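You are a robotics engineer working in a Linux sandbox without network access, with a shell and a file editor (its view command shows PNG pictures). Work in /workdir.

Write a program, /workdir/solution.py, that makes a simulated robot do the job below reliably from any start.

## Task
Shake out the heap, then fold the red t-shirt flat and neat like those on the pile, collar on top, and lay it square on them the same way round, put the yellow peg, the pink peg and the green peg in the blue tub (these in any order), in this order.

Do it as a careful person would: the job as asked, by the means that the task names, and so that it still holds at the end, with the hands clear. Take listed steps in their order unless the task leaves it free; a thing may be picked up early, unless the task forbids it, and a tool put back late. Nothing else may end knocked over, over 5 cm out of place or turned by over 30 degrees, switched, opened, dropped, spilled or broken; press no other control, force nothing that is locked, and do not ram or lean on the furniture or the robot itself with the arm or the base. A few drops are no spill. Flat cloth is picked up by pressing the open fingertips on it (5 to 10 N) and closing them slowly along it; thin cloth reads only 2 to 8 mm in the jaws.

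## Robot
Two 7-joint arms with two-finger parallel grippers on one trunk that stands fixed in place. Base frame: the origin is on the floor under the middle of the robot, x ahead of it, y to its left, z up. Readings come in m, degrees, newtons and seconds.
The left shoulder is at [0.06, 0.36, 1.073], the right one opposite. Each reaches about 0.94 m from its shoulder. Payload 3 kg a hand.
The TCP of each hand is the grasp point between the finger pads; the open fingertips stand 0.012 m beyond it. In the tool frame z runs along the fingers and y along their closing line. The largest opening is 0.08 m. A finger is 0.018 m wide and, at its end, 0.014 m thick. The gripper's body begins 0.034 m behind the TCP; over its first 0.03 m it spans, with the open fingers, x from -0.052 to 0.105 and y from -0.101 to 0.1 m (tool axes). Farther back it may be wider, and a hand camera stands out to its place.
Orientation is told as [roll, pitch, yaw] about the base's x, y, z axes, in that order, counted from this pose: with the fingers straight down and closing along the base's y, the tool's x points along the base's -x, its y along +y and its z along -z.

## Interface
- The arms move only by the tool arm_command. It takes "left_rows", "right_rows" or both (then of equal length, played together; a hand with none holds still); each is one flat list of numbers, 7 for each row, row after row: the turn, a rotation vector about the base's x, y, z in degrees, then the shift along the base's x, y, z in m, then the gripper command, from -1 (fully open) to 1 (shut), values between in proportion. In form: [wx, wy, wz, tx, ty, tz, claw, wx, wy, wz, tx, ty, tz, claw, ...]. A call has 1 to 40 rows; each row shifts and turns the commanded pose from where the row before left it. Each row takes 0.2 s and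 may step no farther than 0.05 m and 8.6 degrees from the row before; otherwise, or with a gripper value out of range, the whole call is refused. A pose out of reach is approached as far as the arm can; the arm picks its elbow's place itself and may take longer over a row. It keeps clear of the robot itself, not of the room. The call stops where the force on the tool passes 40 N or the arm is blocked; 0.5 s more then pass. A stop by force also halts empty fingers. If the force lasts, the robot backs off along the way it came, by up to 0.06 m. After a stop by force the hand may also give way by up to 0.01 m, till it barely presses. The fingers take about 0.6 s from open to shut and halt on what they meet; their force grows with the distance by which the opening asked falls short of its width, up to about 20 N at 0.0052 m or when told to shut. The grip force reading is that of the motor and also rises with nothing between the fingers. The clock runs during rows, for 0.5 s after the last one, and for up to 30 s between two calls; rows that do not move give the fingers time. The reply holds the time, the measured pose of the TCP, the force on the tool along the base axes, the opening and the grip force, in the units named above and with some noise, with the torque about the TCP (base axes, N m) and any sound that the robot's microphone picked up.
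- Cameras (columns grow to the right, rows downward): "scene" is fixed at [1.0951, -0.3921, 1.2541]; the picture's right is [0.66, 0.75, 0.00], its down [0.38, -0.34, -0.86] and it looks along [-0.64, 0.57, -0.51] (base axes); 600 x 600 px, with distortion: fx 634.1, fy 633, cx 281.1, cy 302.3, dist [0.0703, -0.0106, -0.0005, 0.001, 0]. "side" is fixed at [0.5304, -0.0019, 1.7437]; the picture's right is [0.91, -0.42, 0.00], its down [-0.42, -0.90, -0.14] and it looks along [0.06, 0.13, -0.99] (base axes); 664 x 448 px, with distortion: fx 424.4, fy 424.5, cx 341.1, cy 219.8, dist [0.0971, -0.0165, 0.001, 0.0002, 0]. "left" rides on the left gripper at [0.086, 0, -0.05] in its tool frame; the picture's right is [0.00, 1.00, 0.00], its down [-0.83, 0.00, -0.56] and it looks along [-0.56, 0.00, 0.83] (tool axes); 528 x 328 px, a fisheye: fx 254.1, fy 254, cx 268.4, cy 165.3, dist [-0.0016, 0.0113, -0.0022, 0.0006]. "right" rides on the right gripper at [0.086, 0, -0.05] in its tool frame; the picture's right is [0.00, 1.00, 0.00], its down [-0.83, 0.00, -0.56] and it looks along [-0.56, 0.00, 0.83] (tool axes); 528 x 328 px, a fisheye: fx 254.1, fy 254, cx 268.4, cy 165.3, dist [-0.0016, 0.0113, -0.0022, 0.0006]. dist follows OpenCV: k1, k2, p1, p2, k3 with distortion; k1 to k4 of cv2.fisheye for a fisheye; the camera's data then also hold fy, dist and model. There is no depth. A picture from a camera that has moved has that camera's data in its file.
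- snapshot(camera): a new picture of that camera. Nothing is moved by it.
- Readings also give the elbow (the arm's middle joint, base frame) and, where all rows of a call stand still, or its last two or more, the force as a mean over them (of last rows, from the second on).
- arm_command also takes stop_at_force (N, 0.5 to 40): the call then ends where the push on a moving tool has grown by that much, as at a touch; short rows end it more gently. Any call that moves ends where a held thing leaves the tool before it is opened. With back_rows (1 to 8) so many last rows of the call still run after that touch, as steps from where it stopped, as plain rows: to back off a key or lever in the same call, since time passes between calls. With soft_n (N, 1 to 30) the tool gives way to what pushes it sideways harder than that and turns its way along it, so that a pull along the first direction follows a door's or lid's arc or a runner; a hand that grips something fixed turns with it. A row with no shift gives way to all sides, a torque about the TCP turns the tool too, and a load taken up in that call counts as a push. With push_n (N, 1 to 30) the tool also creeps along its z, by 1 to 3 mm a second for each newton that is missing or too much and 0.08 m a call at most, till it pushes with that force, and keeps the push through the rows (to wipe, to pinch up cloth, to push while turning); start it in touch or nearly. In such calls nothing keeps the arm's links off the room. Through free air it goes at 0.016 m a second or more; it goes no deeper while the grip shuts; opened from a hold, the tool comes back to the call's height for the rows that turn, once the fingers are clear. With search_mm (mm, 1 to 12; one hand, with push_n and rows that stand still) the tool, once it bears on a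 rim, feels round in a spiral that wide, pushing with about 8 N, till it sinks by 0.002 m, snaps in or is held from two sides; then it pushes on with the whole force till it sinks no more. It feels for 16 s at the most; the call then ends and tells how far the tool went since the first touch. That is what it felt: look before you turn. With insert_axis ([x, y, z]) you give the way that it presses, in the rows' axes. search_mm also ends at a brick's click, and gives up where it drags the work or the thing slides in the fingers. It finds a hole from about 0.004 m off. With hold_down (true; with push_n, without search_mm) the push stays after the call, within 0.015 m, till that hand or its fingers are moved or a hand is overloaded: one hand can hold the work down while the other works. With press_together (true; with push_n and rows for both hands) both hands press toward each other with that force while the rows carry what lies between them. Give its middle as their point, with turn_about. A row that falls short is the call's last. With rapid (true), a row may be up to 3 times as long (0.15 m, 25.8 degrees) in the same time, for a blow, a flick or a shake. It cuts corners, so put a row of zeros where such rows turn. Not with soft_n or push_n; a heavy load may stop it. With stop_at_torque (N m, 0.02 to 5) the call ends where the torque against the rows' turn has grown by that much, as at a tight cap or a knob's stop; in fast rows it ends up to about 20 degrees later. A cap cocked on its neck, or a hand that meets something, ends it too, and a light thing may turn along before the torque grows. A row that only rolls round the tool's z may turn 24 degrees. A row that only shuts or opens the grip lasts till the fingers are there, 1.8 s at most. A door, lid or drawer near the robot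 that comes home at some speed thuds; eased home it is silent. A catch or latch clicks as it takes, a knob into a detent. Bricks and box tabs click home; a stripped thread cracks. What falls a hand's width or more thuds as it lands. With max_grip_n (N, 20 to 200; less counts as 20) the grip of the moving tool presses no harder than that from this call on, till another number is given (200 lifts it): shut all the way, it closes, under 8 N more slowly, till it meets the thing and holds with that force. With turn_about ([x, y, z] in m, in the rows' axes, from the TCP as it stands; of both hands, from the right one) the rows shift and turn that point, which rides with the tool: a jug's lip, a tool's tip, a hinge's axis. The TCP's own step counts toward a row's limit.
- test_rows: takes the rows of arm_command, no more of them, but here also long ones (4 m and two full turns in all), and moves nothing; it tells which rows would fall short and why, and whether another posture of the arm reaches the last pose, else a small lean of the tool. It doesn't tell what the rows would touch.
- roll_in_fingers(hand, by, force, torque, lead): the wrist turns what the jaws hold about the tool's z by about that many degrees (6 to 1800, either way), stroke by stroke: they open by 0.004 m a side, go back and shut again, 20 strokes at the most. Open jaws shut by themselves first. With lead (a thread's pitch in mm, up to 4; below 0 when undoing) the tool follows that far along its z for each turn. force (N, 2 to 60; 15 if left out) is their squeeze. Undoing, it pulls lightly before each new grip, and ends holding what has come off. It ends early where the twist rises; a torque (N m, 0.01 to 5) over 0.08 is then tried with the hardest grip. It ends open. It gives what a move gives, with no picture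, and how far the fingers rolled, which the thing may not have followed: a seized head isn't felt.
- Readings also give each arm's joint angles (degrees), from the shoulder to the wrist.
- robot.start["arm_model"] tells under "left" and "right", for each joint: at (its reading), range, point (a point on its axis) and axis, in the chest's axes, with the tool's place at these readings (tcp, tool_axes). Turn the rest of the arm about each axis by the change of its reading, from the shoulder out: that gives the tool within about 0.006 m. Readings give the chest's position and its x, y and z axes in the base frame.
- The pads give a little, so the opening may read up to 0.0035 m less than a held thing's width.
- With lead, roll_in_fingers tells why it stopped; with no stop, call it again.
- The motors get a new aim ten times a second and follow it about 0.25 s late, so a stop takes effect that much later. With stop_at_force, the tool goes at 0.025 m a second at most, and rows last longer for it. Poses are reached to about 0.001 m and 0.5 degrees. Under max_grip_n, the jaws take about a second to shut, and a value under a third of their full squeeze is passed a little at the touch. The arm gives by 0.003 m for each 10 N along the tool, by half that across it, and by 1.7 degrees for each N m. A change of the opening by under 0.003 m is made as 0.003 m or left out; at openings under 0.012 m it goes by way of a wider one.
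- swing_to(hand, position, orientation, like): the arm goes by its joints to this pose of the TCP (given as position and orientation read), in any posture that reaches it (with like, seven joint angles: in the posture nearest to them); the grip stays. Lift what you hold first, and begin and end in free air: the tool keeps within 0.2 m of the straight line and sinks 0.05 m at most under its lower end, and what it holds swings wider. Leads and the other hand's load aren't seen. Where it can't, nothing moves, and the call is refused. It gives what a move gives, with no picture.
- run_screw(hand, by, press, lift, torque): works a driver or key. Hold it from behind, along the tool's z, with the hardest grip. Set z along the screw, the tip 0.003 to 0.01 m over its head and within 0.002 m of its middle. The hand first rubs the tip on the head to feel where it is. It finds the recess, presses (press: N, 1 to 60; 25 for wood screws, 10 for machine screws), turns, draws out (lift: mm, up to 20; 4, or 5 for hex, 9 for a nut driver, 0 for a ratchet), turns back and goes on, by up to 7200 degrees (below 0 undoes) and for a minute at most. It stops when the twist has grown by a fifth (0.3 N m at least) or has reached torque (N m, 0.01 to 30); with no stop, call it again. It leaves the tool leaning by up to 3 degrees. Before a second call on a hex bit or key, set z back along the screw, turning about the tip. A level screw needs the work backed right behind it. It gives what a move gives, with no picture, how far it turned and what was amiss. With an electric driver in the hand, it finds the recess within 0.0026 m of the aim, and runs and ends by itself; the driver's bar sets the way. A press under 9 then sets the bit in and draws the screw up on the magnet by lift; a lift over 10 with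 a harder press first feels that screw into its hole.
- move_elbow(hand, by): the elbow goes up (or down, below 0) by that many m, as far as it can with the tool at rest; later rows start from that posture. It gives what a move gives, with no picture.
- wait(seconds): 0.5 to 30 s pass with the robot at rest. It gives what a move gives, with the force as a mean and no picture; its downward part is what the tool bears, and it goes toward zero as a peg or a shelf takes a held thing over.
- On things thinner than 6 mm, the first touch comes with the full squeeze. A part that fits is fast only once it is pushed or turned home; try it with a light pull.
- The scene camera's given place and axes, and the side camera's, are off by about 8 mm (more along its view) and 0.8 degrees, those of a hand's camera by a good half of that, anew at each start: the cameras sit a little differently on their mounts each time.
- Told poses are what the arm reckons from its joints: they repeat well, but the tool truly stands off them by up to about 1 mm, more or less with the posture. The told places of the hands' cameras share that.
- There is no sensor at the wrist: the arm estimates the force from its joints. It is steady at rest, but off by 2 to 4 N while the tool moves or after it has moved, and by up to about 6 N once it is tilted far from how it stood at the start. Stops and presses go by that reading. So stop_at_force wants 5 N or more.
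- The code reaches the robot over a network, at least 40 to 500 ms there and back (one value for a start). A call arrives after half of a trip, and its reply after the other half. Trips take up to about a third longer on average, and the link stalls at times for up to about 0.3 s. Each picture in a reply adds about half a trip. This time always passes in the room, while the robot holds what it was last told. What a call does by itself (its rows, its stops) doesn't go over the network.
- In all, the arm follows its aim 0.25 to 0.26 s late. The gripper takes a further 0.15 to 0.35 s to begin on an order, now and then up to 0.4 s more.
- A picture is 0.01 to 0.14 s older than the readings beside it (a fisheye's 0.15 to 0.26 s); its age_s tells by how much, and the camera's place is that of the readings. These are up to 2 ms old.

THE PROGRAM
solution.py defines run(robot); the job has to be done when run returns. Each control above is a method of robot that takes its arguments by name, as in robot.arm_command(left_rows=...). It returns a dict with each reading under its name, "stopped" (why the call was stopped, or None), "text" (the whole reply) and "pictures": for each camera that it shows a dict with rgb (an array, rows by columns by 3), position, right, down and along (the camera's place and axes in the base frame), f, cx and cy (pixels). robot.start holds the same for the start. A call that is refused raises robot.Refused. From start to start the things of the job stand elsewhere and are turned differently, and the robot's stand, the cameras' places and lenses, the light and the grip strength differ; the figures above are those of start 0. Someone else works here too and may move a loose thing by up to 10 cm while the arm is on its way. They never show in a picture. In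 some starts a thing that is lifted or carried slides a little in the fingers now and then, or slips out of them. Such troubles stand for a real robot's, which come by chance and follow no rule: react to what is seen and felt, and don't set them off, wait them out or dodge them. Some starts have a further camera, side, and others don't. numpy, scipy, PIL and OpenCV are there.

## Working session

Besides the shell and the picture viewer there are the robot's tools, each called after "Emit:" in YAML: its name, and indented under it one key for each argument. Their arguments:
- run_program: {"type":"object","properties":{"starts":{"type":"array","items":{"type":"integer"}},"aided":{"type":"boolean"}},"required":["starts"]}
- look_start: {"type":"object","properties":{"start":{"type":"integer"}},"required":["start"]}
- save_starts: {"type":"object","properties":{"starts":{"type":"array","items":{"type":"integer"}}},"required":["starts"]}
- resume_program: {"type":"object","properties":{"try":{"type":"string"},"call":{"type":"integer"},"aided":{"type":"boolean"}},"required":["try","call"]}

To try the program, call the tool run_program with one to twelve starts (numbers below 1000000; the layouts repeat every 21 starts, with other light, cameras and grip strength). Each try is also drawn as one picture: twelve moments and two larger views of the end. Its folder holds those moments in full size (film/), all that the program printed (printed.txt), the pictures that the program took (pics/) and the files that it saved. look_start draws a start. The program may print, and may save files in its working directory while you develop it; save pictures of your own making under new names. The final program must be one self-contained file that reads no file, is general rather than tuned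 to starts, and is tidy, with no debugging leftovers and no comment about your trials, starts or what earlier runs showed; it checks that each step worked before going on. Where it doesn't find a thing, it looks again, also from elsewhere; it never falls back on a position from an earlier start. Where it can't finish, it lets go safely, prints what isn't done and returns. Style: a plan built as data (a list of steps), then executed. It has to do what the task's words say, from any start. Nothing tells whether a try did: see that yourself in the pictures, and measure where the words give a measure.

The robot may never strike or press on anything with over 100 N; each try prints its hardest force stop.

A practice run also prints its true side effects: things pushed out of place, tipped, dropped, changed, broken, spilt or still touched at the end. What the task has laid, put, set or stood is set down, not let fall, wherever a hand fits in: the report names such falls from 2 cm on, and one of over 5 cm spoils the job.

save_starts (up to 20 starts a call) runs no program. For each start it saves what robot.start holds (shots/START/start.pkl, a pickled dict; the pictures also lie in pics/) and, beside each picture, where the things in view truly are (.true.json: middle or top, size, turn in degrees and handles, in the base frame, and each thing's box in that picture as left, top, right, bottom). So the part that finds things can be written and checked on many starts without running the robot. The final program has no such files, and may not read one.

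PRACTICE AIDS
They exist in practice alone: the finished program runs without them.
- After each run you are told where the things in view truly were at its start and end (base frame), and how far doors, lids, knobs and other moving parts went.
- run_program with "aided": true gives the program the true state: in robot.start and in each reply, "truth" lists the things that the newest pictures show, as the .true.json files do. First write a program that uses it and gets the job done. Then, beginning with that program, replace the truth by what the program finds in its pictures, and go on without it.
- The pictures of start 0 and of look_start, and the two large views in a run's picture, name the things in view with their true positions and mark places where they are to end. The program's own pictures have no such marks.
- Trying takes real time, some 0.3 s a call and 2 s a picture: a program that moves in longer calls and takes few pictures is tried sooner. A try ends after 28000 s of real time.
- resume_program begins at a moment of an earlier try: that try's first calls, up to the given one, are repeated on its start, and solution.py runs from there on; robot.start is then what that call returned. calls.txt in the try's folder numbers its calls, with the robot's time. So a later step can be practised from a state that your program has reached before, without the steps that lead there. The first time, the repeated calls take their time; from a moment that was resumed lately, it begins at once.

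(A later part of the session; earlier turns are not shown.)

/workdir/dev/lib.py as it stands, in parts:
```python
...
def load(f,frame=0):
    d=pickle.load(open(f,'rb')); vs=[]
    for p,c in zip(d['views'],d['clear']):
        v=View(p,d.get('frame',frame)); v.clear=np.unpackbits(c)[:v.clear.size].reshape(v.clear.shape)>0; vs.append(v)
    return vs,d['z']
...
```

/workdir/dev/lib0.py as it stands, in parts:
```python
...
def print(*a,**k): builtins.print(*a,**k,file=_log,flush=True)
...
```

```bash
cd /workdir; grep -H "push_n': 16" runs/04*/log.txt runs/03[5-9]*/log.txt | sed 's/E\[.*J\[[^]]*\]//; s/runs.//; s/.log.txt//; s/w=[0-9]*//' | cut -c1-170 | tail -70
```

```text
041_start7:  #149 t=434.6  {'push_n': 16} L[0.838 0.316 0.791][  0 -12  21]F[ 0.2 -2.4  6.4] 79.5mm 0.1N  stopped in row 2 (left hand): the force on the tool passed its l
041_start7:  #166 t=470.8  {'push_n': 16} L[0.839 0.318 0.79 ][  0 -12  21]F[-3.4 -0.1 10.7] 79.5mm 0.1N   
041_start7:  #167 t=479.8  {'push_n': 16} L[0.726 0.093 0.789][  0 -13 -20]F[ 3.9  3.5 17.5] 80.0mm 1.1N   
041_start7:  #168 t=481.0  {'push_n': 16} L[0.726 0.093 0.789][  0 -13 -20]F[ 3.6  3.5 18. ] 80.0mm 0.6N   
042_start0:  #116 t=313.6  {'push_n': 16} L[0.845 0.173 0.788][  0 -12   5]F[-6.6  0.2 12.9] 80.0mm 0.0N   
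042_start0:  #117 t=322.1  {'push_n': 16} L[ 0.715 -0.008  0.788][  0 -13  -1]F[ 9.4  7.7 19.3] 79.8mm 0.1N   
042_start11:  #160 t=441.5  {'push_n': 16} L[0.811 0.209 0.792][  0 -12  -6]F[-0.7  0.7  5.6] 80.0mm 0.1N  stopped in row 4 (left hand): the force on the tool passed its 
042_start11:  #161 t=447.4  {'push_n': 16} L[0.738 0.096 0.789][  0 -13 -20]F[ 3.7  5.4 17.9] 79.4mm 0.0N   
042_start3:  #116 t=307.3  {'push_n': 16} L[0.843 0.277 0.789][  0 -12  -6]F[-7.4 -0.2 13.3] 79.8mm 0.0N   
042_start3:  #117 t=315.5  {'push_n': 16} L[0.728 0.096 0.789][  0 -12 -20]F[ 4.2  4.5 16. ] 79.2mm 0.0N   
042_start5:  #120 t=329.9  {'push_n': 16} L[0.851 0.376 0.79 ][  0 -12  -2]F[-5.3  1.1 14. ] 79.9mm 0.0N   
042_start5:  #121 t=338.7  {'push_n': 16} L[0.758 0.136 0.79 ][  0 -13 -17]F[ 6.2  5.3 16.9] 79.4mm 0.0N   
042_start5:  #122 t=340.9  {'push_n': 16} L[0.736 0.101 0.79 ][  0 -12 -20]F[ 4.8  6.9 18.5] 79.9mm 0.0N   
042_start6:  #114 t=309.2  {'push_n': 16} L[0.841 0.265 0.788][  0 -12   1]F[-5.6  1.9 15.2] 79.9mm 0.1N   
042_start6:  #115 t=318.0  {'push_n': 16} L[0.728 0.042 0.788][  0 -12 -11]F[ 3.8  6.6 16.7] 79.9mm 0.1N   
043_start21:  #115 t=290.1  {'push_n': 16} L[0.855 0.176 0.789][  0 -12   4]F[-5.1  0.2 12.6] 79.9mm 0.1N   
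043_start21:  #116 t=298.1  {'push_n': 16} L[ 0.717 -0.003  0.789][  0 -13  -3]F[ 7.1  3.5 17.6] 79.9mm 0.1N   
043_start28:  #206 t=514.7  {'push_n': 16} L[0.832 0.322 0.789][  0 -12  21]F[-7.2 -1.5 15.4] 79.5mm 0.1N   
043_start28:  #207 t=523.3  {'push_n': 16} L[0.73  0.105 0.788][  0 -13 -19]F[ 4.1  2.8 18.2] 79.2mm 0.1N   
043_start35:  #115 t=286.5  {'push_n': 16} L[0.854 0.257 0.789][  0 -12 -14]F[-6.2 -0.6 11.5] 80.0mm 0.1N   
043_start35:  #116 t=294.8  {'push_n': 16} L[0.726 0.025 0.789][  0 -12  -8]F[ 5.9  3.3 18. ] 79.6mm 0.1N   
043_start36:  #129 t=384.0  {'push_n': 16} L[0.839 0.323 0.789][  0 -12  -4]F[-6.4  1.4 11.9] 79.8mm 0.0N   
043_start36:  #130 t=392.3  {'push_n': 16} L[0.713 0.141 0.788][  0 -13 -20]F[ 2.5  7.2 17.3] 79.3mm 0.1N   
043_start38:  #152 t=371.1  {'push_n': 16} L[0.812 0.342 0.79 ][  0 -12 -10]F[-7.2  2.8 13.8] 79.7mm 0.1N   
043_start38:  #153 t=379.0  {'push_n': 16} L[0.719 0.136 0.789][  0 -12 -20]F[ 5.4  7.6 16.3] 79.0mm 0.1N   
043_start39:  #115 t=293.7  {'push_n': 16} L[0.845 0.285 0.79 ][  0 -12  -6]F[-3.9  1.7 12.2] 80.2mm 0.1N   
043_start39:  #116 t=294.6  {'push_n': 16} L[0.846 0.284 0.791][  0 -12  -7]F[-1.8  1.5  7. ] 80.2mm 0.1N  stopped in row 2 (left hand): the force on the tool passed its 
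043_start39:  #133 t=326.6  {'push_n': 16} L[0.847 0.283 0.789][  0 -12  -7]F[-3.8  3.6 13.8] 80.2mm 0.0N   
043_start39:  #134 t=335.3  {'push_n': 16} L[0.754 0.036 0.788][  0 -13  -8]F[ 9.8  4.9 18.4] 79.8mm 0.0N   
043_start39:  #135 t=336.3  {'push_n': 16} L[0.752 0.035 0.79 ][  0 -12  -7]F[0.  1.5 8.2] 79.8mm 0.0N  stopped in row 2 (left hand): the force on the tool passed its lim
037_start19:  #20 t=44.5  {'push_n': 16} L[0.833 0.382 0.79 ][  0 -18  -1]F[-6.5 -1.5 11. ] 79.7mm 0.1N  
037_start19:  #21 t=48.4  {'push_n': 16} L[0.843 0.309 0.794][  6 -18 -22]F[ 1.2  6.  16.9] 78.7mm 0.0N  
037_start19:  #27 t=59.8  {'push_n': 16} L[0.813 0.319 0.793][  4 -17 -17]F[-7.1  1.5 11.8] 79.8mm 0.1N  
037_start19:  #28 t=62.5  {'push_n': 16} L[0.802 0.38  0.789][  0 -18   4]F[ 1.3 -8.6 16.5] 79.0mm 0.0N  
037_start5:  #20 t=44.8  {'push_n': 16} L[0.861 0.375 0.793][  3 -18 -12]F[-5.3  0.4 12.9] 80.0mm 0.0N  
037_start5:  #21 t=48.7  {'push_n': 16} L[0.869 0.302 0.797][  8 -16 -29]F[ 1.1  8.5 18.7] 78.5mm 0.0N  
037_start5:  #27 t=59.8  {'push_n': 16} L[0.84  0.315 0.796][  7 -16 -25]F[-5.7  1.6 13.9] 80.0mm 0.1N  
037_start5:  #28 t=62.4  {'push_n': 16} L[0.824 0.378 0.79 ][  0 -18  -3]F[ 0.5 -6.1 15. ] 80.0mm 0.5N  
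037_start7:  #20 t=46.2  {'push_n': 16} L[0.84  0.319 0.794][ -5 -17  21]F[-6.2 -0.2 12.5] 80.0mm 0.0N  
037_start7:  #21 t=50.2  {'push_n': 16} L[0.849 0.243 0.789][  0 -18  -4]F[-0.2  5.2 16.8] 78.8mm 0.1N  
037_start7:  #27 t=63.1  {'push_n': 16} L[0.827 0.244 0.791][ -1 -18   8]F[-6.5  0.7 12.4] 80.0mm 0.0N  
037_start7:  #28 t=66.1  {'push_n': 16} L[0.811 0.307 0.794][ -6 -18  21]F[ 3.8 -6.1 19.4] 78.5mm 0.1N  
038_start10:  #17 t=38.7  {'push_n': 16} L[0.846 0.324 0.789][  0 -10   1]F[-6.9 -2.5 15.4] 80.1mm 0.1N  
038_start10:  #18 t=42.5  {'push_n': 16} L[0.858 0.257 0.789][  0 -10 -26]F[-7.2  6.9 16.1] 80.1mm 0.0N  
038_start10:  #23 t=50.6  {'push_n': 16} L[0.87  0.253 0.793][  0 -10 -25]F[-1.  -1.8  1.6] 80.1mm 0.0N stopped in row 5 (left hand): the force on the tool passed its lim
038_start19:  #17 t=43.6  {'push_n': 16} L[0.831 0.378 0.789][  0 -10   2]F[-5.1  0.1 15.4] 80.0mm 0.1N  
038_start19:  #18 t=47.2  {'push_n': 16} L[0.843 0.313 0.789][  0 -10 -26]F[-2.6  5.9 16. ] 79.7mm 0.1N  
038_start19:  #23 t=57.9  {'push_n': 16} L[0.857 0.308 0.789][  0 -10 -25]F[-7.1  0.  14.9] 80.0mm 0.1N  
038_start19:  #24 t=62.4  {'push_n': 16} L[0.844 0.38  0.789][  0 -11   4]F[ 3.5 -9.1 14.4] 79.8mm 0.1N  
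038_start19:  #29 t=73.1  {'push_n': 16} L[0.848 0.378 0.789][  0 -10   2]F[-6.4 -0.3 14.5] 80.0mm 0.1N  
038_start19:  #30 t=76.8  {'push_n': 16} L[0.858 0.305 0.789][  0 -10 -26]F[-0.3  7.6 15.3] 79.8mm 0.1N  
038_start5:  #17 t=41.7  {'push_n': 16} L[0.853 0.371 0.796][  0 -10  -6]F[0.  0.4 1.9] 80.0mm 0.0N stopped in row 3 (left hand): the force on the tool passed its limit a
038_start7:  #17 t=45.8  {'push_n': 16} L[0.839 0.308 0.788][  0 -10  10]F[-8.  -1.3 15.5] 80.0mm 0.1N  
038_start7:  #18 t=49.7  {'push_n': 16} L[0.846 0.249 0.789][  0 -10  -9]F[-3.7  6.2 16.2] 79.8mm 0.1N  
038_start7:  #23 t=61.5  {'push_n': 16} L[0.863 0.252 0.789][  0 -10  -6]F[-5.8  0.4 15.1] 80.0mm 0.1N  
038_start7:  #24 t=66.2  {'push_n': 16} L[0.853 0.323 0.788][  0 -10  21]F[ 0.8 -4.7 15.6] 79.3mm 0.0N  
038_start7:  #29 t=78.3  {'push_n': 16} L[0.857 0.316 0.789][  0 -10  17]F[-7.7 -0.8 14.3] 80.0mm 0.0N  
038_start7:  #30 t=82.2  {'push_n': 16} L[0.861 0.248 0.788][  0 -10  -9]F[-0.1  4.7 15.3] 79.3mm 0.1N  
039_start10:  #236 t=586.2  {'push_n': 16} L[0.84  0.33  0.787][0 0 2]F[-3.2 -1.5 14.7] 80.1mm 0.1N  
039_start10:  #237 t=587.5  {'push_n': 16} L[0.836 0.32  0.789][0 0 1]F[ 1.5 -1.   3.9] 80.1mm 0.1N stopped in row 4 (left hand): the force on the tool passed its limit a
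039_start17:  #199 t=498.6  {'push_n': 16} L[0.812 0.344 0.788][  0   0 -11]F[-3.7  1.2 14.1] 80.0mm 0.0N  
039_start17:  #200 t=499.9  {'push_n': 16} L[0.808 0.328 0.79 ][  0   0 -12]F[-0.8 -1.2  5.2] 80.0mm 0.1N stopped in row 4 (left hand): the force on the tool passed its l
039_start17:  #217 t=532.2  {'push_n': 16} L[0.81  0.336 0.788][  0   0 -12]F[-4.3 -0.7 14.1] 80.0mm 0.0N  
039_start17:  #218 t=540.2  {'push_n': 16} L[0.737 0.08  0.787][  0   0 -16]F[ 2.7  5.8 17.4] 79.3mm 0.0N  
039_start3:  #144 t=405.9  {'push_n': 16} L[0.838 0.277 0.787][ 0  0 -5]F[-9.8 -0.9 15.3] 80.0mm 0.0N  
039_start3:  #145 t=407.2  {'push_n': 16} L[0.836 0.271 0.788][ 0  0 -5]F[-0.9 -2.   4.4] 80.0mm 0.0N stopped in row 3 (left hand): the force on the tool passed its limit
039_start3:  #162 t=441.6  {'push_n': 16} L[0.838 0.27  0.787][ 0  0 -4]F[-7.1 -0.2 15.3] 80.0mm 0.1N  
039_start3:  #163 t=449.8  {'push_n': 16} L[0.721 0.052 0.787][  0   0 -23]F[ 2.7  4.8 17.5] 79.9mm 0.1N  
039_start4:  #290 t=814.7  {'push_n': 16} L[0.824 0.26  0.787][ 0  0 10]F[-4.3 -2.7 13.8] 79.8mm 0.0N  
039_start4:  #291 t=823.0  {'push_n': 16} L[0.737 0.079 0.787][  0   0 -17]F[ 3.4  5.6 14.7] 78.8mm 0.0N  
```

```bash
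cd /workdir; for s in 28 29; do grep -n -B14 "can't get at" runs/043_start$s/log.txt | sed 's/E\[[^]]*\] J\[[^]]*\]//g' | cut -c1-220; done; grep -n -B14 "no cloth" runs/043_start34/log.txt | sed 's/E\[[^]]*\] J\[[^]]*\]//g' | cut -c1-220
```

```text
12-STEP shake out the heap 15.1
13-  #10 t=18.3 w=23  L[0.543 0.221 1.181][0 0 0]F[-1.1 -0.4 -0.4] 79.9mm 0.0N  R[ 0.548 -0.319  1.18 ][0 0 1]F[-0.7  0.4 -0.2] 79.5mm 0.1N   
14-DUMP v03_lane call 12 area 0.0238
15-LANE [-0.324  0.216] 0.5400000000000005
16-  #13 t=21.0 w=27  L[0.543 0.31  1.121][  0   0 -60]F[0.  0.2 0.3] 79.9mm 0.1N   
17-TAKE right [  0.704  -0.007   0.753 137.439  -0.      0.   ] -42.561369445233865 [0.688 0.008]
18-  #14 t=26.3 w=39  R[ 0.704 -0.001  0.765][  0   0 138]F[-0.7  0.1  0.5] 59.6mm 0.7N   
19-  #15 t=28.1 w=53 {'stop_at_force': 6} R[ 0.705 -0.001  0.758][  0   0 138]F[-1.4  0.4  3.6] 59.6mm 0.6N  stopped in row 6 (right hand): the force on the tool changed by as much as was asked; the commanded pose now li
20-  #16 t=32.2 w=98 {'push_n': 7} R[ 0.705 -0.     0.757][  0   0 138]F[-2.  -0.5  8.3] 12.6mm 22.3N   
21-  #17 t=36.1 w=170  L[0.543 0.311 1.12 ][  0   0 -59]F[ 0.3 -0.8 -0.8] 79.9mm 0.0N  R[0.654 0.051 1.356][   2   25 -140]F[-0.8 -0.5  0.2] 11.8mm 20.7N   
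22-  #18 t=39.8 w=220 {'rapid': True} R[0.654 0.051 1.357][   3   26 -140]F[ 1.  -0.4  0. ] 11.8mm 20.1N   
23-  #19 t=43.8 w=275  R[ 0.628 -0.318  0.901][   0    0 -171]F[-0.2 -0.2  1. ] 11.5mm 20.4N   
24-  #20 t=45.9 w=302  L[0.673 0.152 1.171][  0   0 -90]F[ 0.3 -0.2  0.3] 79.9mm 0.1N   
25-DUMP v04_look call 21 area 0.0549
26:SETBACK shake out the heap the left hand can't get at the shirt
230-STEP shake out the heap 474.9
231-  #183 t=479.9 w=3015  L[0.554 0.229 1.181][0 0 0]F[ 1.1  0.  -0.2] 79.6mm 0.1N  R[ 0.552 -0.311  1.18 ][0 0 0]F[ 1.4 -0.4 -0.6] 79.6mm 0.0N   
232-DUMP v18_lane call 185 area 0.0206
233-LANE [-0.296  0.218] 0.5140000000000005
234-  #186 t=483.3 w=3019  L[0.554 0.319 1.119][  0   0 -61]F[ 0.  -0.2  2.5] 79.6mm 0.1N   
235-TAKE right [ 0.651 -0.032  0.752 40.336  0.     0.   ] 40.336035144725074 [ 0.634 -0.046]
236-  #187 t=486.9 w=3027  R[ 0.65  -0.034  0.766][ 0  0 40]F[0.2 1.  2.2] 59.8mm 0.0N   
237-  #188 t=488.4 w=3036 {'stop_at_force': 6} R[ 0.651 -0.034  0.765][ 0  0 40]F[1.  0.2 3.2] 59.8mm 0.6N  stopped in row 4 (right hand): the force on the tool changed by as much as was asked; the commanded pose now lie
238-  #189 t=491.7 w=3062 {'push_n': 7} R[ 0.652 -0.034  0.763][ 0  0 40]F[ 2.  -0.2  7. ] 16.0mm 27.7N   
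239-  #190 t=495.4 w=3100  L[0.554 0.319 1.12 ][  0   0 -60]F[1.4 2.5 2.3] 79.6mm 0.0N  R[0.661 0.059 1.354][-24 -16  93]F[ 1.2  0.8 -1.8] 14.6mm 23.8N   
240-  #191 t=499.0 w=3130 {'rapid': True} R[0.661 0.058 1.355][-24 -16  93]F[ 0.9  0.7 -1.6] 14.3mm 23.4N   
241-  #192 t=503.1 w=3159  R[ 0.632 -0.312  0.899][ 0  0 90]F[ 1.5  0.5 -2.7] 13.9mm 22.4N   
242-  #193 t=505.2 w=3170  L[0.684 0.158 1.17 ][  0   0 -90]F[ 0.5  1.5 -0.5] 79.6mm 0.1N   
243-DUMP v19_look call 194 area 0.0582
244:SETBACK shake out the heap the left hand can't get at the shirt
86-  #65 t=177.6 w=1268  L[0.453 0.19  0.781][  0   0 -69]F[0.9 0.6 0.1] 40.0mm 0.0N   
87-  #66 t=179.2 w=1278  L[0.453 0.191 0.881][  0   0 -69]F[ 1.   0.  -0.2] 40.0mm 0.0N   
88-  #67 t=181.8 w=1293  L[0.672 0.152 1.169][  0   0 -90]F[-0.8 -0.3 -0.3] 80.1mm 0.1N   
89-DUMP v08_look call 68 area 0.0822
90-STEP spread the shirt out 181.8
91-  PART sleeve 1 0.86 [0.671 0.157] -114 of [0.675 0.162] -116
92-  PART shoulder 1 0.74 [0.682 0.135] -111 of [0.675 0.162] -116
93-  PART sleeve 1 0.86 [0.671 0.157] -114 of [0.675 0.162] -116
94-  PART shoulder 1 0.74 [0.682 0.135] -111 of [0.675 0.162] -116
95-TAKE shoulder [   0.788    0.032    0.752 -111.231    3.729   -1.449]
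96-  #69 t=186.4 w=1323  L[0.788 0.038 0.765][   4    0 -111]F[-0.9  0.3  0.8] 40.0mm 0.0N   
97-  #70 t=188.7 w=1337 {'stop_at_force': 6} L[0.789 0.039 0.757][   4    0 -111]F[-0.9 -0.1  2.3] 40.0mm 0.1N  stopped in row 6 (left hand): the force on the tool changed by as much as was asked; the commanded pose now 
98-  #71 t=195.3 w=1377 {'push_n': 7} L[0.789 0.038 0.755][   4    0 -111]F[-0.7  0.7  7. ] 1.3mm 0.1N   
99-  #72 t=199.0 w=1400  L[0.631 0.117 1.256][ 15  -6 -90]F[ 0.7  0.4 -0.6] 0.0mm 24.2N  R[ 0.636 -0.212  1.26 ][-15  -4  91]F[ 0.4  0.1 -2.2] 3.1mm 3.9N   
100:SETBACK spread the shirt out the left hand has no cloth
```

```bash
cd /workdir; python3 dev/seq.py 5 043_28:3-17 043_29:3-19
```

```text
(no output)
```

View /workdir/dev/m.jpg

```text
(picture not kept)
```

```bash
cd /workdir; grep -H -A3 "^STACKED" runs/04[12]*/log.txt | grep -v "#" | cut -c1-900; grep -A4 "STEP spread" runs/043_start29/log.txt | cut -c1-150
```

```text
runs/041_start10/log.txt:STACKED [  0.773   0.101 -19.179] {'name': 'small red t-shirt', 'centre': [0.763, 0.103, 0.797], 'corners': [[0.854, -0.026, 0.776], [0.9, 0.148, 0.792], [0.715, 0.221, 0.806], [0.643, 0.058, 0.808]], 'top_z': 0.822, 'own_corners': [[0.802, 0.117, 0.783], [0.809, 0.03, 0.791], [0.818, 0.101, 0.8], [0.818, 0.1, 0.783]], 'lies_open': 0.3, 'neck': [0.876, 0.037, 0.767]} ('truly', array([0.77 , 0.102, 0.771]), np.float64(-109.0))
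runs/041_start10/log.txt-SHAPE [0.776 0.095] 67.28559112548828 [0.195 0.219] fill 0.9218272412566635 print -0.008750993100930629 0.0032830271725481984 0.003764
runs/041_start10/log.txt-SETBACK lay the shirt on the pile the shirt has lost its shape
--
runs/041_start12/log.txt:STACKED [  0.779   0.096 -18.435] {'name': 'small red t-shirt', 'centre': [0.787, 0.094, 0.797], 'corners': [[0.889, -0.02, 0.786], [0.921, 0.141, 0.766], [0.72, 0.201, 0.802], [0.67, 0.057, 0.802]], 'top_z': 0.822, 'own_corners': [[0.833, 0.108, 0.796], [0.821, 0.052, 0.783], [0.842, 0.078, 0.783], [0.86, 0.047, 0.796]], 'lies_open': 0.29, 'neck': [0.897, 0.045, 0.761]} ('truly', array([0.778, 0.097, 0.771]), np.float64(-108.5))
runs/041_start12/log.txt-SHAPE [0.792 0.094] 166.15930938720703 [0.231 0.195] fill 0.8263341864020529 print -0.002649991402645647 -0.0013395765614326244 0.0037719999999999997
runs/041_start12/log.txt-SETBACK lay the shirt on the pile the shirt has lost its shape
--
runs/041_start4/log.txt:STACKED [  0.772   0.096 -22.036] {'name': 'small red t-shirt', 'centre': [0.765, 0.099, 0.795], 'corners': [[0.843, -0.028, 0.783], [0.903, 0.131, 0.786], [0.703, 0.21, 0.798], [0.642, 0.061, 0.8]], 'top_z': 0.821, 'own_corners': [[0.854, 0.126, 0.788], [0.819, 0.059, 0.786], [0.814, 0.078, 0.794], [0.804, 0.028, 0.805]], 'lies_open': 0.3, 'neck': [0.875, 0.045, 0.783]} ('truly', array([0.774, 0.096, 0.771]), np.float64(-112.0))
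runs/041_start4/log.txt-SHAPE [0.771 0.1  ] -23.051300048828125 [0.225 0.196] fill 0.8864457779072222 print -0.007915062664686752 -0.009349390248438868 0.003836
runs/041_start4/log.txt-EDGES [-0.004  0.006  0.     0.001]
runs/041_start4/log.txt-STEP slide the pile back to its place 1348.5
--
runs/041_start7/log.txt:STACKED [  0.769   0.086 -20.095] {'name': 'small red t-shirt', 'centre': [0.759, 0.08, 0.796], 'corners': [[0.825, -0.046, 0.772], [0.894, 0.117, 0.792], [0.713, 0.197, 0.812], [0.641, 0.032, 0.808]], 'top_z': 0.821, 'own_corners': [[0.844, 0.086, 0.789], [0.792, 0.034, 0.786], [0.799, 0.049, 0.783], [0.816, 0.05, 0.798]], 'lies_open': 0.31, 'neck': [0.885, 0.041, 0.774]} ('truly', array([0.769, 0.089, 0.771]), np.float64(-109.75))
runs/041_start7/log.txt-SHAPE [0.773 0.077] 336.03751373291016 [0.231 0.21 ] fill 0.8708019461129054 print -0.016373512535008926 -0.0013543379177908437 0.004088
runs/041_start7/log.txt-EDGES [ 0.01   0.001 -0.005  0.02 ]
runs/041_start7/log.txt-STEP slide the pile back to its place 532.8
--
runs/042_start0/log.txt:STACKED [ 0.756 -0.     1.245] {'name': 'small red t-shirt', 'centre': [0.736, -0.015, 0.795], 'corners': [[0.633, -0.097, 0.785], [0.853, -0.104, 0.787], [0.85, 0.086, 0.787], [0.639, 0.057, 0.802]], 'top_z': 0.816, 'own_corners': [[0.811, 0.028, 0.783], [0.787, -0.07, 0.794], [0.793, 0.01, 0.786], [0.808, -0.061, 0.795]], 'lies_open': 0.29, 'neck': [0.859, -0.005, 0.783]} ('truly', array([0.766, 0.002, 0.771]), np.float64(-90.25))
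runs/042_start0/log.txt-SHAPE [ 0.738 -0.002] 0.0 [0.236 0.196] fill 0.874 print [0.007 0.001] 0.0039
runs/042_start0/log.txt-EDGES [-0.018  0.001  0.023  0.006]
runs/042_start0/log.txt-SETBACK lay the shirt on the pile the shirt does not lie square on the pile
--
runs/042_start11/log.txt:STACKED [  0.78    0.088 -19.654] {'name': 'small red t-shirt', 'centre': [0.77, 0.089, 0.796], 'corners': [[0.851, -0.034, 0.783], [0.911, 0.133, 0.781], [0.72, 0.201, 0.805], [0.653, 0.048, 0.802]], 'top_z': 0.822, 'own_corners': [[0.862, 0.096, 0.783], [0.807, 0.04, 0.787], [0.827, 0.094, 0.788], [0.83, 0.036, 0.799]], 'lies_open': 0.3, 'neck': [0.887, 0.036, 0.782]} ('truly', array([0.779, 0.093, 0.771]), np.float64(-109.75))
runs/042_start11/log.txt-SHAPE [0.782 0.082] -22.01128387451172 [0.226 0.203] fill 0.862 print [0.009 0.004] 0.0035
runs/042_start11/log.txt-EDGES [ 0.003 -0.001 -0.004  0.014]
--
runs/042_start3/log.txt:STACKED [  0.767   0.082 -18.435] {'name': 'small red t-shirt', 'centre': [0.75, 0.082, 0.795], 'corners': [[0.826, -0.053, 0.781], [0.887, 0.13, 0.79], [0.69, 0.19, 0.804], [0.631, 0.043, 0.804]], 'top_z': 0.82, 'own_corners': [[0.837, 0.11, 0.792], [0.807, 0.05, 0.786], [0.821, 0.099, 0.784], [0.794, 0.022, 0.798]], 'lies_open': 0.3, 'neck': [0.869, 0.036, 0.783]} ('truly', array([0.772, 0.08 , 0.771]), np.float64(-109.75))
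runs/042_start3/log.txt-SHAPE [0.755 0.082] -19.179000854492188 [0.237 0.198] fill 0.853 print [ 0.008 -0.005] 0.0038
runs/042_start3/log.txt-EDGES [-0.009 -0.001  0.015  0.01 ]
--
runs/042_start5/log.txt:STACKED [  0.779   0.088 -19.231] {'name': 'small red t-shirt', 'centre': [0.758, 0.091, 0.796], 'corners': [[0.865, -0.013, 0.787], [0.899, 0.141, 0.788], [0.696, 0.205, 0.801], [0.635, 0.05, 0.8]], 'top_z': 0.819, 'own_corners': [[0.821, 0.084, 0.79], [0.801, 0.017, 0.783], [0.803, 0.102, 0.793], [0.821, 0.024, 0.795]], 'lies_open': 0.29, 'neck': [0.868, 0.039, 0.783]} ('truly', array([0.778, 0.093, 0.771]), np.float64(-110.0))
runs/042_start5/log.txt-SHAPE [0.767 0.08 ] -16.95531463623047 [0.242 0.193] fill 0.865 print [0.004 0.005] 0.0039
runs/042_start5/log.txt-EDGES [-0.006 -0.006  0.015  0.012]
--
runs/042_start6/log.txt:STACKED [  0.769   0.025 -10.081] {'name': 'small red t-shirt', 'centre': [0.753, 0.034, 0.795], 'corners': [[0.85, -0.066, 0.787], [0.873, 0.111, 0.791], [0.674, 0.128, 0.803], [0.642, -0.035, 0.796]], 'top_z': 0.817, 'own_corners': [[0.849, 0.079, 0.783], [0.826, -0.009, 0.788], [0.794, 0.059, 0.786], [0.806, -0.032, 0.804]], 'lies_open': 0.27, 'neck': [0.866, 0.013, 0.783]} ('truly', array([0.769, 0.025, 0.771]), np.float64(-100.75))
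runs/042_start6/log.txt-SHAPE [0.761 0.023] -10.203971862792969 [0.221 0.19 ] fill 0.901 print [ 0. -0.] 0.004
runs/042_start6/log.txt-EDGES [-0.011 -0.003  0.003  0.003]
STEP spread the shirt out 457.2
  PART sleeve 1 0.59 [0.67 0.15] -114 of [0.676 0.154] -116
SETBACK spread the shirt out the shirt does not lie as this step needs
  #174 t=458.7 w=2950  L[0.684 0.158 1.17 ][  0   0 -90]F[-1.7  0.6 -2.3] 79.6mm 0.0N E[0.23 0.32 1.35] J[ 11  18   9  80  -3  82 -71]  
  #175 t=459.6 w=2953  L[0.684 0.158 1.17 ][  0   0 -90]F[-1.7  0.5 -2.3] 79.6mm 0.0N E[0.23 0.32 1.35] J[ 11  18   9  80  -3  82 -71]  
```

```bash
cd /workdir; python3 - <<'E'
import re,glob,numpy as np
rows=[]
for f in sorted(glob.glob('runs/04*/log.txt')):
    L=[l for l in open(f) if l.startswith('  #')]
    for i,l in enumerate(L):
        m=re.search(r"'push_n': (7|9|11)\}",l)
        if not m: continue
        for h,g,n in re.findall(r' ([LR])\[[^]]*\]\[[^]]*\]F\[[^]]*\] ([\d.]+)mm ([\d.]+)N',l):
            nx=None
            for k in L[i+1:i+6]:
                mm=re.search(r' '+h+r'\[[^]]*\]\[[^]]*\]F\[[^]]*\] ([\d.]+)mm ([\d.]+)N',k)
                if mm and 'push_n' not in k: nx=(float(mm[1]),float(mm[2])); break
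            rows.append((float(g),float(n),nx,f[5:-8],l.split()[0],m[1]))
rows.sort(key=lambda r:r[0])
print(len(rows))
for r in rows[:30]: print(r)
print('lost:',[r for r in rows if r[2] and r[2][0]<1.0])
E
```

```text
634
(0.6, 0.0, (39.0, 0.0), '041_start15', '#162', '7')
(1.0, 0.0, (39.5, 0.1), '041_start7', '#91', '7')
(1.3, 0.1, (0.0, 24.2), '043_start34', '#71', '7')
(2.2, 20.5, (2.2, 21.5), '042_start15', '#87', '7')
(2.4, 33.3, (2.3, 33.0), '042_start8', '#52', '7')
(2.6, 27.1, (2.3, 26.7), '041_start12', '#429', '7')
(2.6, 19.9, (2.2, 20.4), '042_start6', '#71', '7')
(2.7, 4.9, (2.5, 3.5), '041_start4', '#247', '9')
(2.7, 30.2, (2.6, 30.7), '041_start5', '#176', '7')
(2.7, 29.6, (2.7, 29.5), '043_start29', '#94', '7')
(2.7, 20.4, (2.7, 20.7), '043_start39', '#72', '7')
(2.8, 18.0, (2.8, 17.9), '041_start18', '#59', '7')
(2.8, 26.9, (2.8, 26.7), '041_start18', '#82', '7')
(2.8, 4.1, (2.0, 37.1), '041_start2', '#47', '7')
(2.9, 34.2, (2.9, 33.9), '041_start10', '#116', '9')
(2.9, 27.1, (2.9, 27.0), '041_start12', '#35', '7')
(2.9, 8.7, (2.9, 8.7), '041_start12', '#47', '7')
(2.9, 7.1, (2.9, 6.1), '041_start13', '#47', '7')
(2.9, 33.6, (2.5, 34.2), '041_start13', '#305', '9')
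(2.9, 20.9, (2.7, 21.1), '042_start15', '#103', '7')
(3.0, 19.8, (3.0, 20.1), '041_start0', '#260', '7')
(3.0, 39.5, (39.9, 0.1), '041_start1', '#425', '7')
(3.0, 6.4, (2.8, 5.6), '041_start18', '#116', '7')
(3.0, 4.7, (3.0, 4.3), '041_start4', '#204', '7')
(3.0, 24.0, (3.0, 23.7), '041_start7', '#118', '9')
(3.0, 20.4, (3.0, 19.7), '042_start0', '#86', '9')
(3.0, 29.4, (2.9, 30.2), '042_start5', '#53', '7')
(3.0, 4.9, (3.0, 4.9), '042_start6', '#59', '7')
(3.0, 5.4, (3.0, 4.4), '043_start39', '#60', '7')
(3.1, 41.2, (3.1, 40.9), '041_start10', '#116', '9')
lost: [(1.3, 0.1, (0.0, 24.2), '043_start34', '#71', '7')]
```

```bash
cd /workdir; cp -r src old/src_043; ls dev; cat dev/sub.py; cat dev/tp.sh; tail -30 runs/038_start10/solution.py; cat dev/lib.py
```

```text
after.py
chain.py
cls.pkl
devlog.py
dry.py
dryp.py
e1.py
e10.py
e11.py
e12.py
e13.py
e14.py
e15.py
e16.py
e17.py
e18.py
e19.py
e2.py
e20.py
e21.py
e22.py
e23.py
e3.py
e4.py
e5.py
e6.py
e7.py
e8.py
e9.py
f1.py
fake.py
fake2.py
few.py
fold.py
folds.py
job6.py
kin.py
lays.py
lib.py
lib0.py
m.jpg
m1.jpg
m_scene_a.jpg
m_scene_b.jpg
m_side_a.jpg
m_side_b.jpg
mont.py
pairs.py
pile.py
pile2.py
pp.py
seq.py
show.sh
strip.py
sub.py
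sv.py
t_bask.py
t_chart.py
t_chart2.py
t_cls.py
t_diag.py
t_edge.py
t_fit.py
t_flat.py
t_gap.py
t_lay.py
t_lie.py
t_p0.py
t_parts.py
t_peg.py
t_pile.py
t_plan.py
t_pv.py
t_room.py
t_spine.py
t_ways.py
t_zoom.py
three.py
tp.sh
truth.pkl
two.py
upto.py
def sub(f,a,b,n=1):
    f='/workdir/src/'+f if not f.startswith('/') else f
    s=open(f).read(); assert s.count(a)>=1,(f,a); open(f,'w').write(s.replace(a,b) if n==0 else s.replace(a,b,n))
def cut(f,a,b,new):
    """replace from the start of a up to (not including) b"""
    f='/workdir/src/'+f; s=open(f).read(); i=s.index(a); k=len(s) if b is None else s.index(b,i+1); open(f,'w').write(s[:i]+new+s[k:])
cd /workdir; (python3 dev/dryp.py 0 1 2 3 4 5 6 7 8 10 > /tmp/a.txt 2>&1 &  python3 dev/dryp.py 11 12 13 14 15 17 18 19 20 > /tmp/b.txt 2>&1; wait); cat /tmp/a.txt /tmp/b.txt | cut -c1-330
    acc=np.zeros((*MAP_XY.shape[:2],3)); W=np.zeros(MAP_XY.shape[:2])+1e-9
    for v in views:
        rgb,c=v.from_above(z,v.picture['rgb'],v.clear); w=c/(np.linalg.norm(MAP_XY-v.position[:2],axis=2)**2+0.05)**6
        acc+=rgb*w[...,None]; W+=w
    im=np.ascontiguousarray((acc/W[...,None]).astype(np.uint8)[...,::-1])
    if mask is not None and mask.any(): cv2.polylines(im,[cell_of(outline(mask)).astype(np.int32)],True,(255,255,255),1)
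    cv2.drawContours(im,cv2.findContours((st.heights>0).astype(np.uint8),cv2.RETR_LIST,cv2.CHAIN_APPROX_NONE)[0],-1,(0,200,255),1)
    if own is not None and mask is not None:
        for p in own: cv2.circle(im,tuple(int(x) for x in cell_of(np.array(p))),4,(255,255,0),1)
    cv2.imwrite(name+'.jpg',im[50:400,190:720][::-1,::-1])
def rel(st):
    st.look_over('left',(0.87,st.y),0.0)
    T=st.robot.truth; g=T['folded green t-shirt']; b=T['folded blue t-shirt']; R=turn(g['yaw']+90)
    return np.array([*g['centre'][:2],g['yaw']+90]), np.r_[((np.array(b['centre'])-g['centre'])@R)[:2],b['yaw']-g['yaw']]
def run(robot):
    robot=Spy(robot); st=Station(robot); arms=st.arms; st.edge=0.519; st.lane=np.array([-0.3,0.2]); st.y=robot.truth['blue tub']['centre'][1]
    try:
        arms.move({'right':st.aside('right')})
        at,sh=rel(st); home=at.copy(); away=home+(0.01,-0.1,-30)
        for goal,push,off,speed in ((away,10,0.03,0.03),(home,10,0.045,0.03),(away,16,0.045,0.03),(home,16,0.03,0.03),(away,16,0.03,0.045),(home,22,0.045,0.03)):
            def P(at): return pose(at[:2]-off*towards(at[2]),0.74+PILE_HEIGHT+TIP,at[2],10*towards(at[2]))
            p=P(at)
            arms.move({'left':[shifted(p,dz=0.08),shifted(p,dz=0.012)]},speed=(0.2,0.08),gaps={'left':FULL_GAP})
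            arms.move({'left':arms.pose('left')},rest=10,push_n=push)
            q=arms.pose('left')
            arms.move({'left':[q+P(at+(goal-at)*k)-p for k in (0.25,0.5,0.75,1)]},speed=speed,push_n=push,rest=2)
            e=arms.pose('left')-P(goal)
            arms.move({'left':shifted(arms.pose('left'),dz=0.1)})
            at,sh2=rel(st); note('DRAG',push,off,speed,'err',((at-goal)*(1000,1000,1)).round(),'shear',((sh2-sh)*(1000,1000,1)).round(),'hand err',(e[:4]*(1000,1000,1000,1)).round()); sh=sh2
    except Trouble as e: print('TROUBLE',e); note('SETBACK',e)
import pickle,glob,re,os,time
for _f in sorted(glob.glob('/workdir/src/[a-y]_*.py')): exec(compile(open(_f).read(),_f,'exec'))
np.set_printoptions(precision=3,suppress=True,linewidth=200)
def note(*a): pass
def dump(*a): pass
def truth(*a): pass
def shot(*a): pass
def load(f,frame=0):
    d=pickle.load(open(f,'rb')); vs=[]
    for p,c in zip(d['views'],d['clear']):
        v=View(p,d.get('frame',frame)); v.clear=np.unpackbits(c)[:v.clear.size].reshape(v.clear.shape)>0; vs.append(v)
    return vs,d['z']
class NoRobot:
    start={h+'_finger_gap':0.08 for h in HANDS}
def station_of(f):
    d=pickle.load(open(f,'rb')); st=Station(NoRobot()); st.views,z=load(f); st.top=z-0.006; st.edge=d.get('edge') or 0.512; st.lane=d.get('lane'); st.arms.frame=d.get('frame',0); st.truth=d.get('truth'); st.own=d.get('own')
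    return st
def top(views,z):
    acc=np.zeros((*MAP_XY.shape[:2],3)); W=np.zeros(MAP_XY.shape[:2])+1e-9
    for v in views:
        rgb,c=v.from_above(z,v.picture['rgb'],v.clear); w=c/(np.linalg.norm(MAP_XY-v.position[:2],axis=2)**2+0.05)**6
        acc+=rgb*w[...,None]; W+=w
    return np.ascontiguousarray((acc/W[...,None]).astype(np.uint8)[...,::-1])
def sheet(ims,cols,out='/workdir/dev/m.jpg'):
    ims=list(ims)
    while len(ims)%cols: ims.append(np.zeros_like(ims[0]))
    cv2.imwrite(out,np.vstack([np.hstack(ims[i:i+cols]) for i in range(0,len(ims),cols)]))
```

```bash
cd /workdir; cat dev/dry.py; python3 - <<'E'
import json,glob,numpy as np
for s in range(21):
    f=glob.glob(f'shots/{s}/pics/*.true.json')
    T={}
    for g in f:
        d=json.load(open(g))
        for t in (d if isinstance(d,list) else d.get('things',d.get('truth',[]))): T[t['name']]=t
    a=np.radians(45 if s in(9,16) else 0); R=np.array([[np.cos(a),-np.sin(a)],[np.sin(a),np.cos(a)]])
    print(s,' | '.join(f"{n.split()[-2] if n.split()[-1] in('peg','t-shirt') else n.split()[-1]} {(R@np.array(t['centre'][:2])).round(2)} {t.get('yaw',0)+np.degrees(a):.0f}" for n,t in sorted(T.items()) if 'centre' in t and 'blue t-' not in n))
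E
```

```text
"""kinematic dry run of the cloth and pile steps on the charted layouts, with made-up shirt shapes"""
exec(open('/workdir/dev/lib.py').read())
import sys
VERB=os.environ.get('V','').split(',')
def note(*a):
    if a[0].strip() in VERB: print('      ',*a)
class _S:
    truth={}
    def own(s): return None
_spy=[_S()]
def rect_map(c,a,s): return polygon(rim_points(np.r_[c[:2],a],np.array(s[:2])))
def chart_of(n): return pickle.load(open(sorted(glob.glob(f'/workdir/runs/03[2-3]_start{n}/chart.pkl'))[-1],'rb'))
class Kin(Arms):
    def pose(s,h): return s.at[h].copy()
    def opening(s,h): return 0.004 if s.gap[h]==0 else s.gap[h]
    def jaws(s,gaps,**k): s.gap.update(gaps)
    def move(s,ways,speed=0.22,gaps=None,rest=0,**o):
        s.gap.update(gaps or {}); ways={h:[s.at[h],*np.atleast_2d(w)] for h,w in ways.items()}
        if o.get('stop_at_force')==5: ways={h:[w[0],shifted(w[0],dy=SIDE[h]*(s.span-(s.at['left'][1]-s.at['right'][1]))/2)] for h,w in ways.items()}
        bad={}
        for i in range(len(next(iter(ways.values())))-1):
            for t in np.linspace(0,1,7)[1:]:
                for h,w in ways.items():
                    p=s.at[h]=w[i]+(w[i+1]-w[i])*t; sp=s.limb(h,p)[2]
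                    if sp<-0.008: bad['reach '+h]=min(bad.get('reach '+h,(0,)),(round(sp,3),i,tuple(p.round(2))))
                    tw=-SIDE[h]*(p[3]-s.bearing(h,p))
                    if not -100<tw<190: bad['twist '+h]=(round(tw),i)
                    u=p[:3]+UNDERSIDE@tool_axes(p).T; u=np.vstack([u,[p[:3]+tool_axes(p)@(0,k*(s.gap[h]/2+0.007),TIP-0.003) for k in(-1,1)]])
                    c=(u[:,2]-s.st.top-sample(s.true,u)*1.0)[sample(s.true,u)>0.01]
                    if len(c) and c.min()<0 and not s.sliding: bad['hit '+h]=min(bad.get('hit '+h,(0,)),(round(c.min(),3),i,tuple(p.round(2))))
                r=s.room_between(s.at)
                if r<-0.006: bad['room']=min(bad.get('room',(0,)),(round(r,3),i,t))
        if bad:
            import traceback; print('    !',[f.name for f in traceback.extract_stack()[-4:-1]],str(bad).replace('np.float64',''))
        return False
def setup(n):
    d=chart_of(n); st=Station(NoRobot()); st.arms=a=Kin(NoRobot()); a.st=st; a.frame=d['frame']; a.span=0.5; a.sliding=False
    st.edge,st.lane,st.top=d['edge'],d['lane'],d['top']; st.T={k:(turn(-a.frame)@t['centre'],t.get('yaw',0)-a.frame,t['size']) for k,t in d['truth'].items() if 'size' in t and 'centre' in t}
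    s0=station_of(glob.glob(f'/workdir/runs/03[2-3]_start{n}/v02*.pkl')[0]); s0.shirt=shirt_map(s0.views,s0.top+0.006); s0.lane=middle(s0.shirt)[1]+np.array([-.3,.3]); s0.chart_sides(*s0.views)
    for k,v in s0.things.items(): st.chart(k,*v)
    st.heap=s0.shirt; st.lane=s0.lane
    a.true=np.max([rect_map(*st.T[k])*np.float32(h) for k,h in(('washing basket',.09),('blue tub',.05),('folded green t-shirt',.042)) if k in st.T],axis=0)
    a.at={h:st.lookout(h) for h in HANDS}
    def look(hands=HANDS): a.move({h:st.lookout(h) for h in hands},gaps=dict.fromkeys(hands,FULL_GAP))
    st.look=look
    return st
def shape(origin,down,cut=None):
    half=np.array(CORNERS); c=np.vstack([half,half[::-1]*(1,-1)])
    if cut: c=cut(c)
    m=np.zeros(MAP_XY.shape[:2],np.uint8); return cv2.fillPoly(m,[np.round(cell_of(Lie(None,origin,down).place(*c.T))).astype(np.int32)],1)>0
def print_on(st,level=0): return st.chest
def flat(st,x,y,down,up):
    st.shirt=shape((x,y),down); st.chest=(np.linalg.norm(MAP_XY-Lie(None,(x,y),down).place(.15,0),axis=2)<0.03)&up
def attempt(f,*a):
    try: return f(*a)
    except Trouble as e: print('    TROUBLE',f.__name__,e)
def cloth(st,rng):
    a=st.arms
    for free in HANDS:
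      for hand in HANDS:
        st.holds={'left':-90,'right':90}; a.gap={h:0.0 for h in HANDS}; a.at=abreast(st,np.array([st.edge+.14,st.mid]),0.4,0.1); a.span=0.5
        lay_across(st,free); held=OTHER[free]; c=a.at[held][:2]-0.2*towards(90+SLANT)*SIDE[held]+0.01*towards(SLANT); down=SLANT+SIDE[hand]*(52.8-rng.normal(8,5))
        o=c-turn(down)[:2,:2]@(0.265,-0.047*SIDE[hand])+rng.normal(0,0.006,2)
        st.shirt=shape(o,down)&((MAP_XY-c)@towards(SLANT)<0.01); f=near_sleeve(st)
        if not f or f[0]!=hand: print('    no sleeve',hand,f); continue
        sleeve=f[1]; attempt(keep_end,st,OTHER[hand])
        attempt(take,st, hand, nearness(sleeve.place(CUFF[0], (CUFF[1] + 0.02) * SIDE[hand])), 0.05, sleeve.down - 90 * SIDE[hand])
        if a.gap[hand]==0: hang(st,0.33,0.03)
    st.holds={'left':-90,'right':90}; a.gap={h:0.0 for h in HANDS}; a.at=abreast(st,np.array([st.edge+.14,st.mid]),0.4,0.1); a.span=0.48
    lay_across(st,'right')
    c=a.at['left'][:2]-0.205*towards(90+SLANT); o=c+towards(SLANT)*(0.42-0.275)+rng.normal(0,0.006,2)
    st.shirt=shape(o,180+SLANT,lambda c:np.maximum(c,(0.14,-9)))&(MAP_XY[...,0]>0.4); st.chest=st.shirt&False
    a.span=0.52
    if open_hem(st): attempt(bare_shoulder,st)
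    else: print('    no hem')
    c=a.at['right'][:2]+0.24*towards(90+BACK_SLANT); down=BACK_SLANT-127+rng.normal(0,4)
    o=c-turn(down)[:2,:2]@(0.265,-0.047)+rng.normal(0,0.006,2)
    st.shirt=shape(o,down)&((MAP_XY-c)@towards(BACK_SLANT)>-0.01); a.span=0.37
    if far_shoulder(st): attempt(spread,st)
    else: print('    no shoulder',down); return
    for up,x in((False,0.225),(True,0.235)):
        y=a.lay[0]+0.404-a.lay[1]/2+rng.normal(0,0.008); flat(st,st.edge+x+rng.normal(0,0.01),y,-90+rng.normal(0,4),up)
        st.shirt&=MAP_XY[...,0]<st.edge+x+0.16
        a.at={h:st.lookout(h) for h in HANDS}
        if not up:
            a.span=0.37; keep=st.look
            def look(hands=HANDS): keep(hands); st.shirt=st.shirt&False
            st.look=look; attempt(face_up,st); st.look=keep
        elif fold_line(st) is None: print('    no fold line',y)
        else: a.span=0.38; attempt(fold_sides,st)
    try: c=strip_place(st)
    except Trouble: return
    globals()['strip_shape']=lambda st:(c+rng.normal(0,0.006,2),65+rng.normal(0,2),STRIP_SIZE); attempt(fold_in_half,st)
_note=note
def note(*a):
    if a[0]=='LAY': cur.arms.lay=a[1:3]
    if a[0]=='PACKET PLACE': cur.packet=a[1]
    _note(*a)
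if __name__=='__main__':
  for n in map(int,sys.argv[1:]):
    cur=st=setup(n); print(n,'lane',st.lane,'edge %.3f top %.3f frame %.1f'%(st.edge,st.top,st.arms.frame)); cloth(st,np.random.default_rng(n))
0 tub [0.64 0.19] -58 | green [0.7  0.36] -90 | pink [0.64 0.38] -94 | red [ 0.77 -0.11] 0 | yellow [0.56 0.38] -144
1 tub [0.63 0.26] -89 | green [0.7  0.44] -104 | pink [0.63 0.42] -93 | red [ 0.77 -0.04] 0 | yellow [0.57 0.44] -91
2 tub [0.61 0.22] -97 | green [0.69 0.38] -92 | pink [0.64 0.36] -83 | red [ 0.77 -0.11] 0 | yellow [0.58 0.41] -92
3 tub [0.64 0.29] -67 | green [0.89 0.27] -95 | green [0.69 0.45] -70 | pink [0.62 0.46] -80 | red [ 0.77 -0.06] 0 | yellow [0.56 0.46] 102
4 tub [0.62 0.28] -76 | green [0.7  0.44] -91 | pink [0.63 0.46] -107 | red [ 0.77 -0.04] 0 | yellow [0.56 0.46] -70
5 tub [0.62 0.28] -72 | green [0.69 0.47] -105 | pink [0.63 0.45] -101 | red [ 0.77 -0.01] 0 | yellow [0.57 0.5 ] -91
6 tub [0.61 0.21] -86 | green [0.7  0.38] -111 | pink [0.63 0.34] -102 | red [ 0.77 -0.11] 0 | yellow [0.56 0.42] -33
7 tub [0.64 0.3 ] -94 | green [0.68 0.45] -96 | pink [0.63 0.44] -83 | red [ 0.77 -0.04] 0 | yellow [0.58 0.42] -93
8 tub [0.63 0.32] -85 | green [0.71 0.5 ] -59 | pink [0.63 0.49] -107 | red [ 0.77 -0.01] 0 | yellow [0.57 0.49] -93
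9 green [0.67 0.44] -91 | pink [0.63 0.48] -93 | red [ 0.77 -0.01] 45 | yellow [0.57 0.44] -77
10 tub [0.64 0.32] -57 | green [0.68 0.47] -94 | pink [0.63 0.47] -91 | red [0.77 0.01] 0 | yellow [0.57 0.49] -90
11 tub [0.61 0.24] -88 | green [0.68 0.39] -85 | pink [0.62 0.41] -75 | red [ 0.77 -0.11] 0 | yellow [0.55 0.44] 102
12 tub [0.6  0.23] -87 | green [0.71 0.4 ] -97 | pink [0.63 0.4 ] -69 | red [ 0.77 -0.11] 0 | yellow [0.57 0.39] -90
13 tub [0.61 0.29] -83 | green [0.7  0.45] -101 | pink [0.64 0.46] -92 | red [ 0.77 -0.01] 0 | yellow [0.58 0.49] -77
14 tub [0.63 0.24] -113 | green [0.69 0.4 ] -86 | pink [0.64 0.41] -82 | red [ 0.77 -0.11] 0 | yellow [0.56 0.42] 124
15 tub [0.62 0.33] -85 | green [0.68 0.52] -86 | pink [0.63 0.49] -108 | red [0.77 0.06] 0 | yellow [0.55 0.54] -135
16 tub [0.61 0.33] -83 | green [0.69 0.47] -89 | pink [0.63 0.49] -90 | red [ 0.77 -0.01] 45 | yellow [0.56 0.5 ] 41
17 tub [0.62 0.37] -88 | green [0.68 0.5 ] -100 | pink [0.63 0.51] -99 | red [ 0.77 -0.01] 0 | yellow [0.57 0.5 ] -94
18 tub [0.62 0.19] -75 | green [0.68 0.35] -86 | pink [0.62 0.4 ] -77 | red [ 0.77 -0.11] 0 | yellow [0.55 0.37] 74
19 tub [0.64 0.34] -96 | green [0.69 0.48] -74 | pink [0.63 0.5 ] -95 | red [ 0.77 -0.01] 0 | yellow [0.58 0.5 ] -101
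20 tub [0.61 0.22] -97 | green [0.85 0.24] -90 | green [0.7  0.41] -88 | pink [0.64 0.45] 86 | red [ 0.77 -0.09] 0 | yellow [0.55 0.44] -94
```

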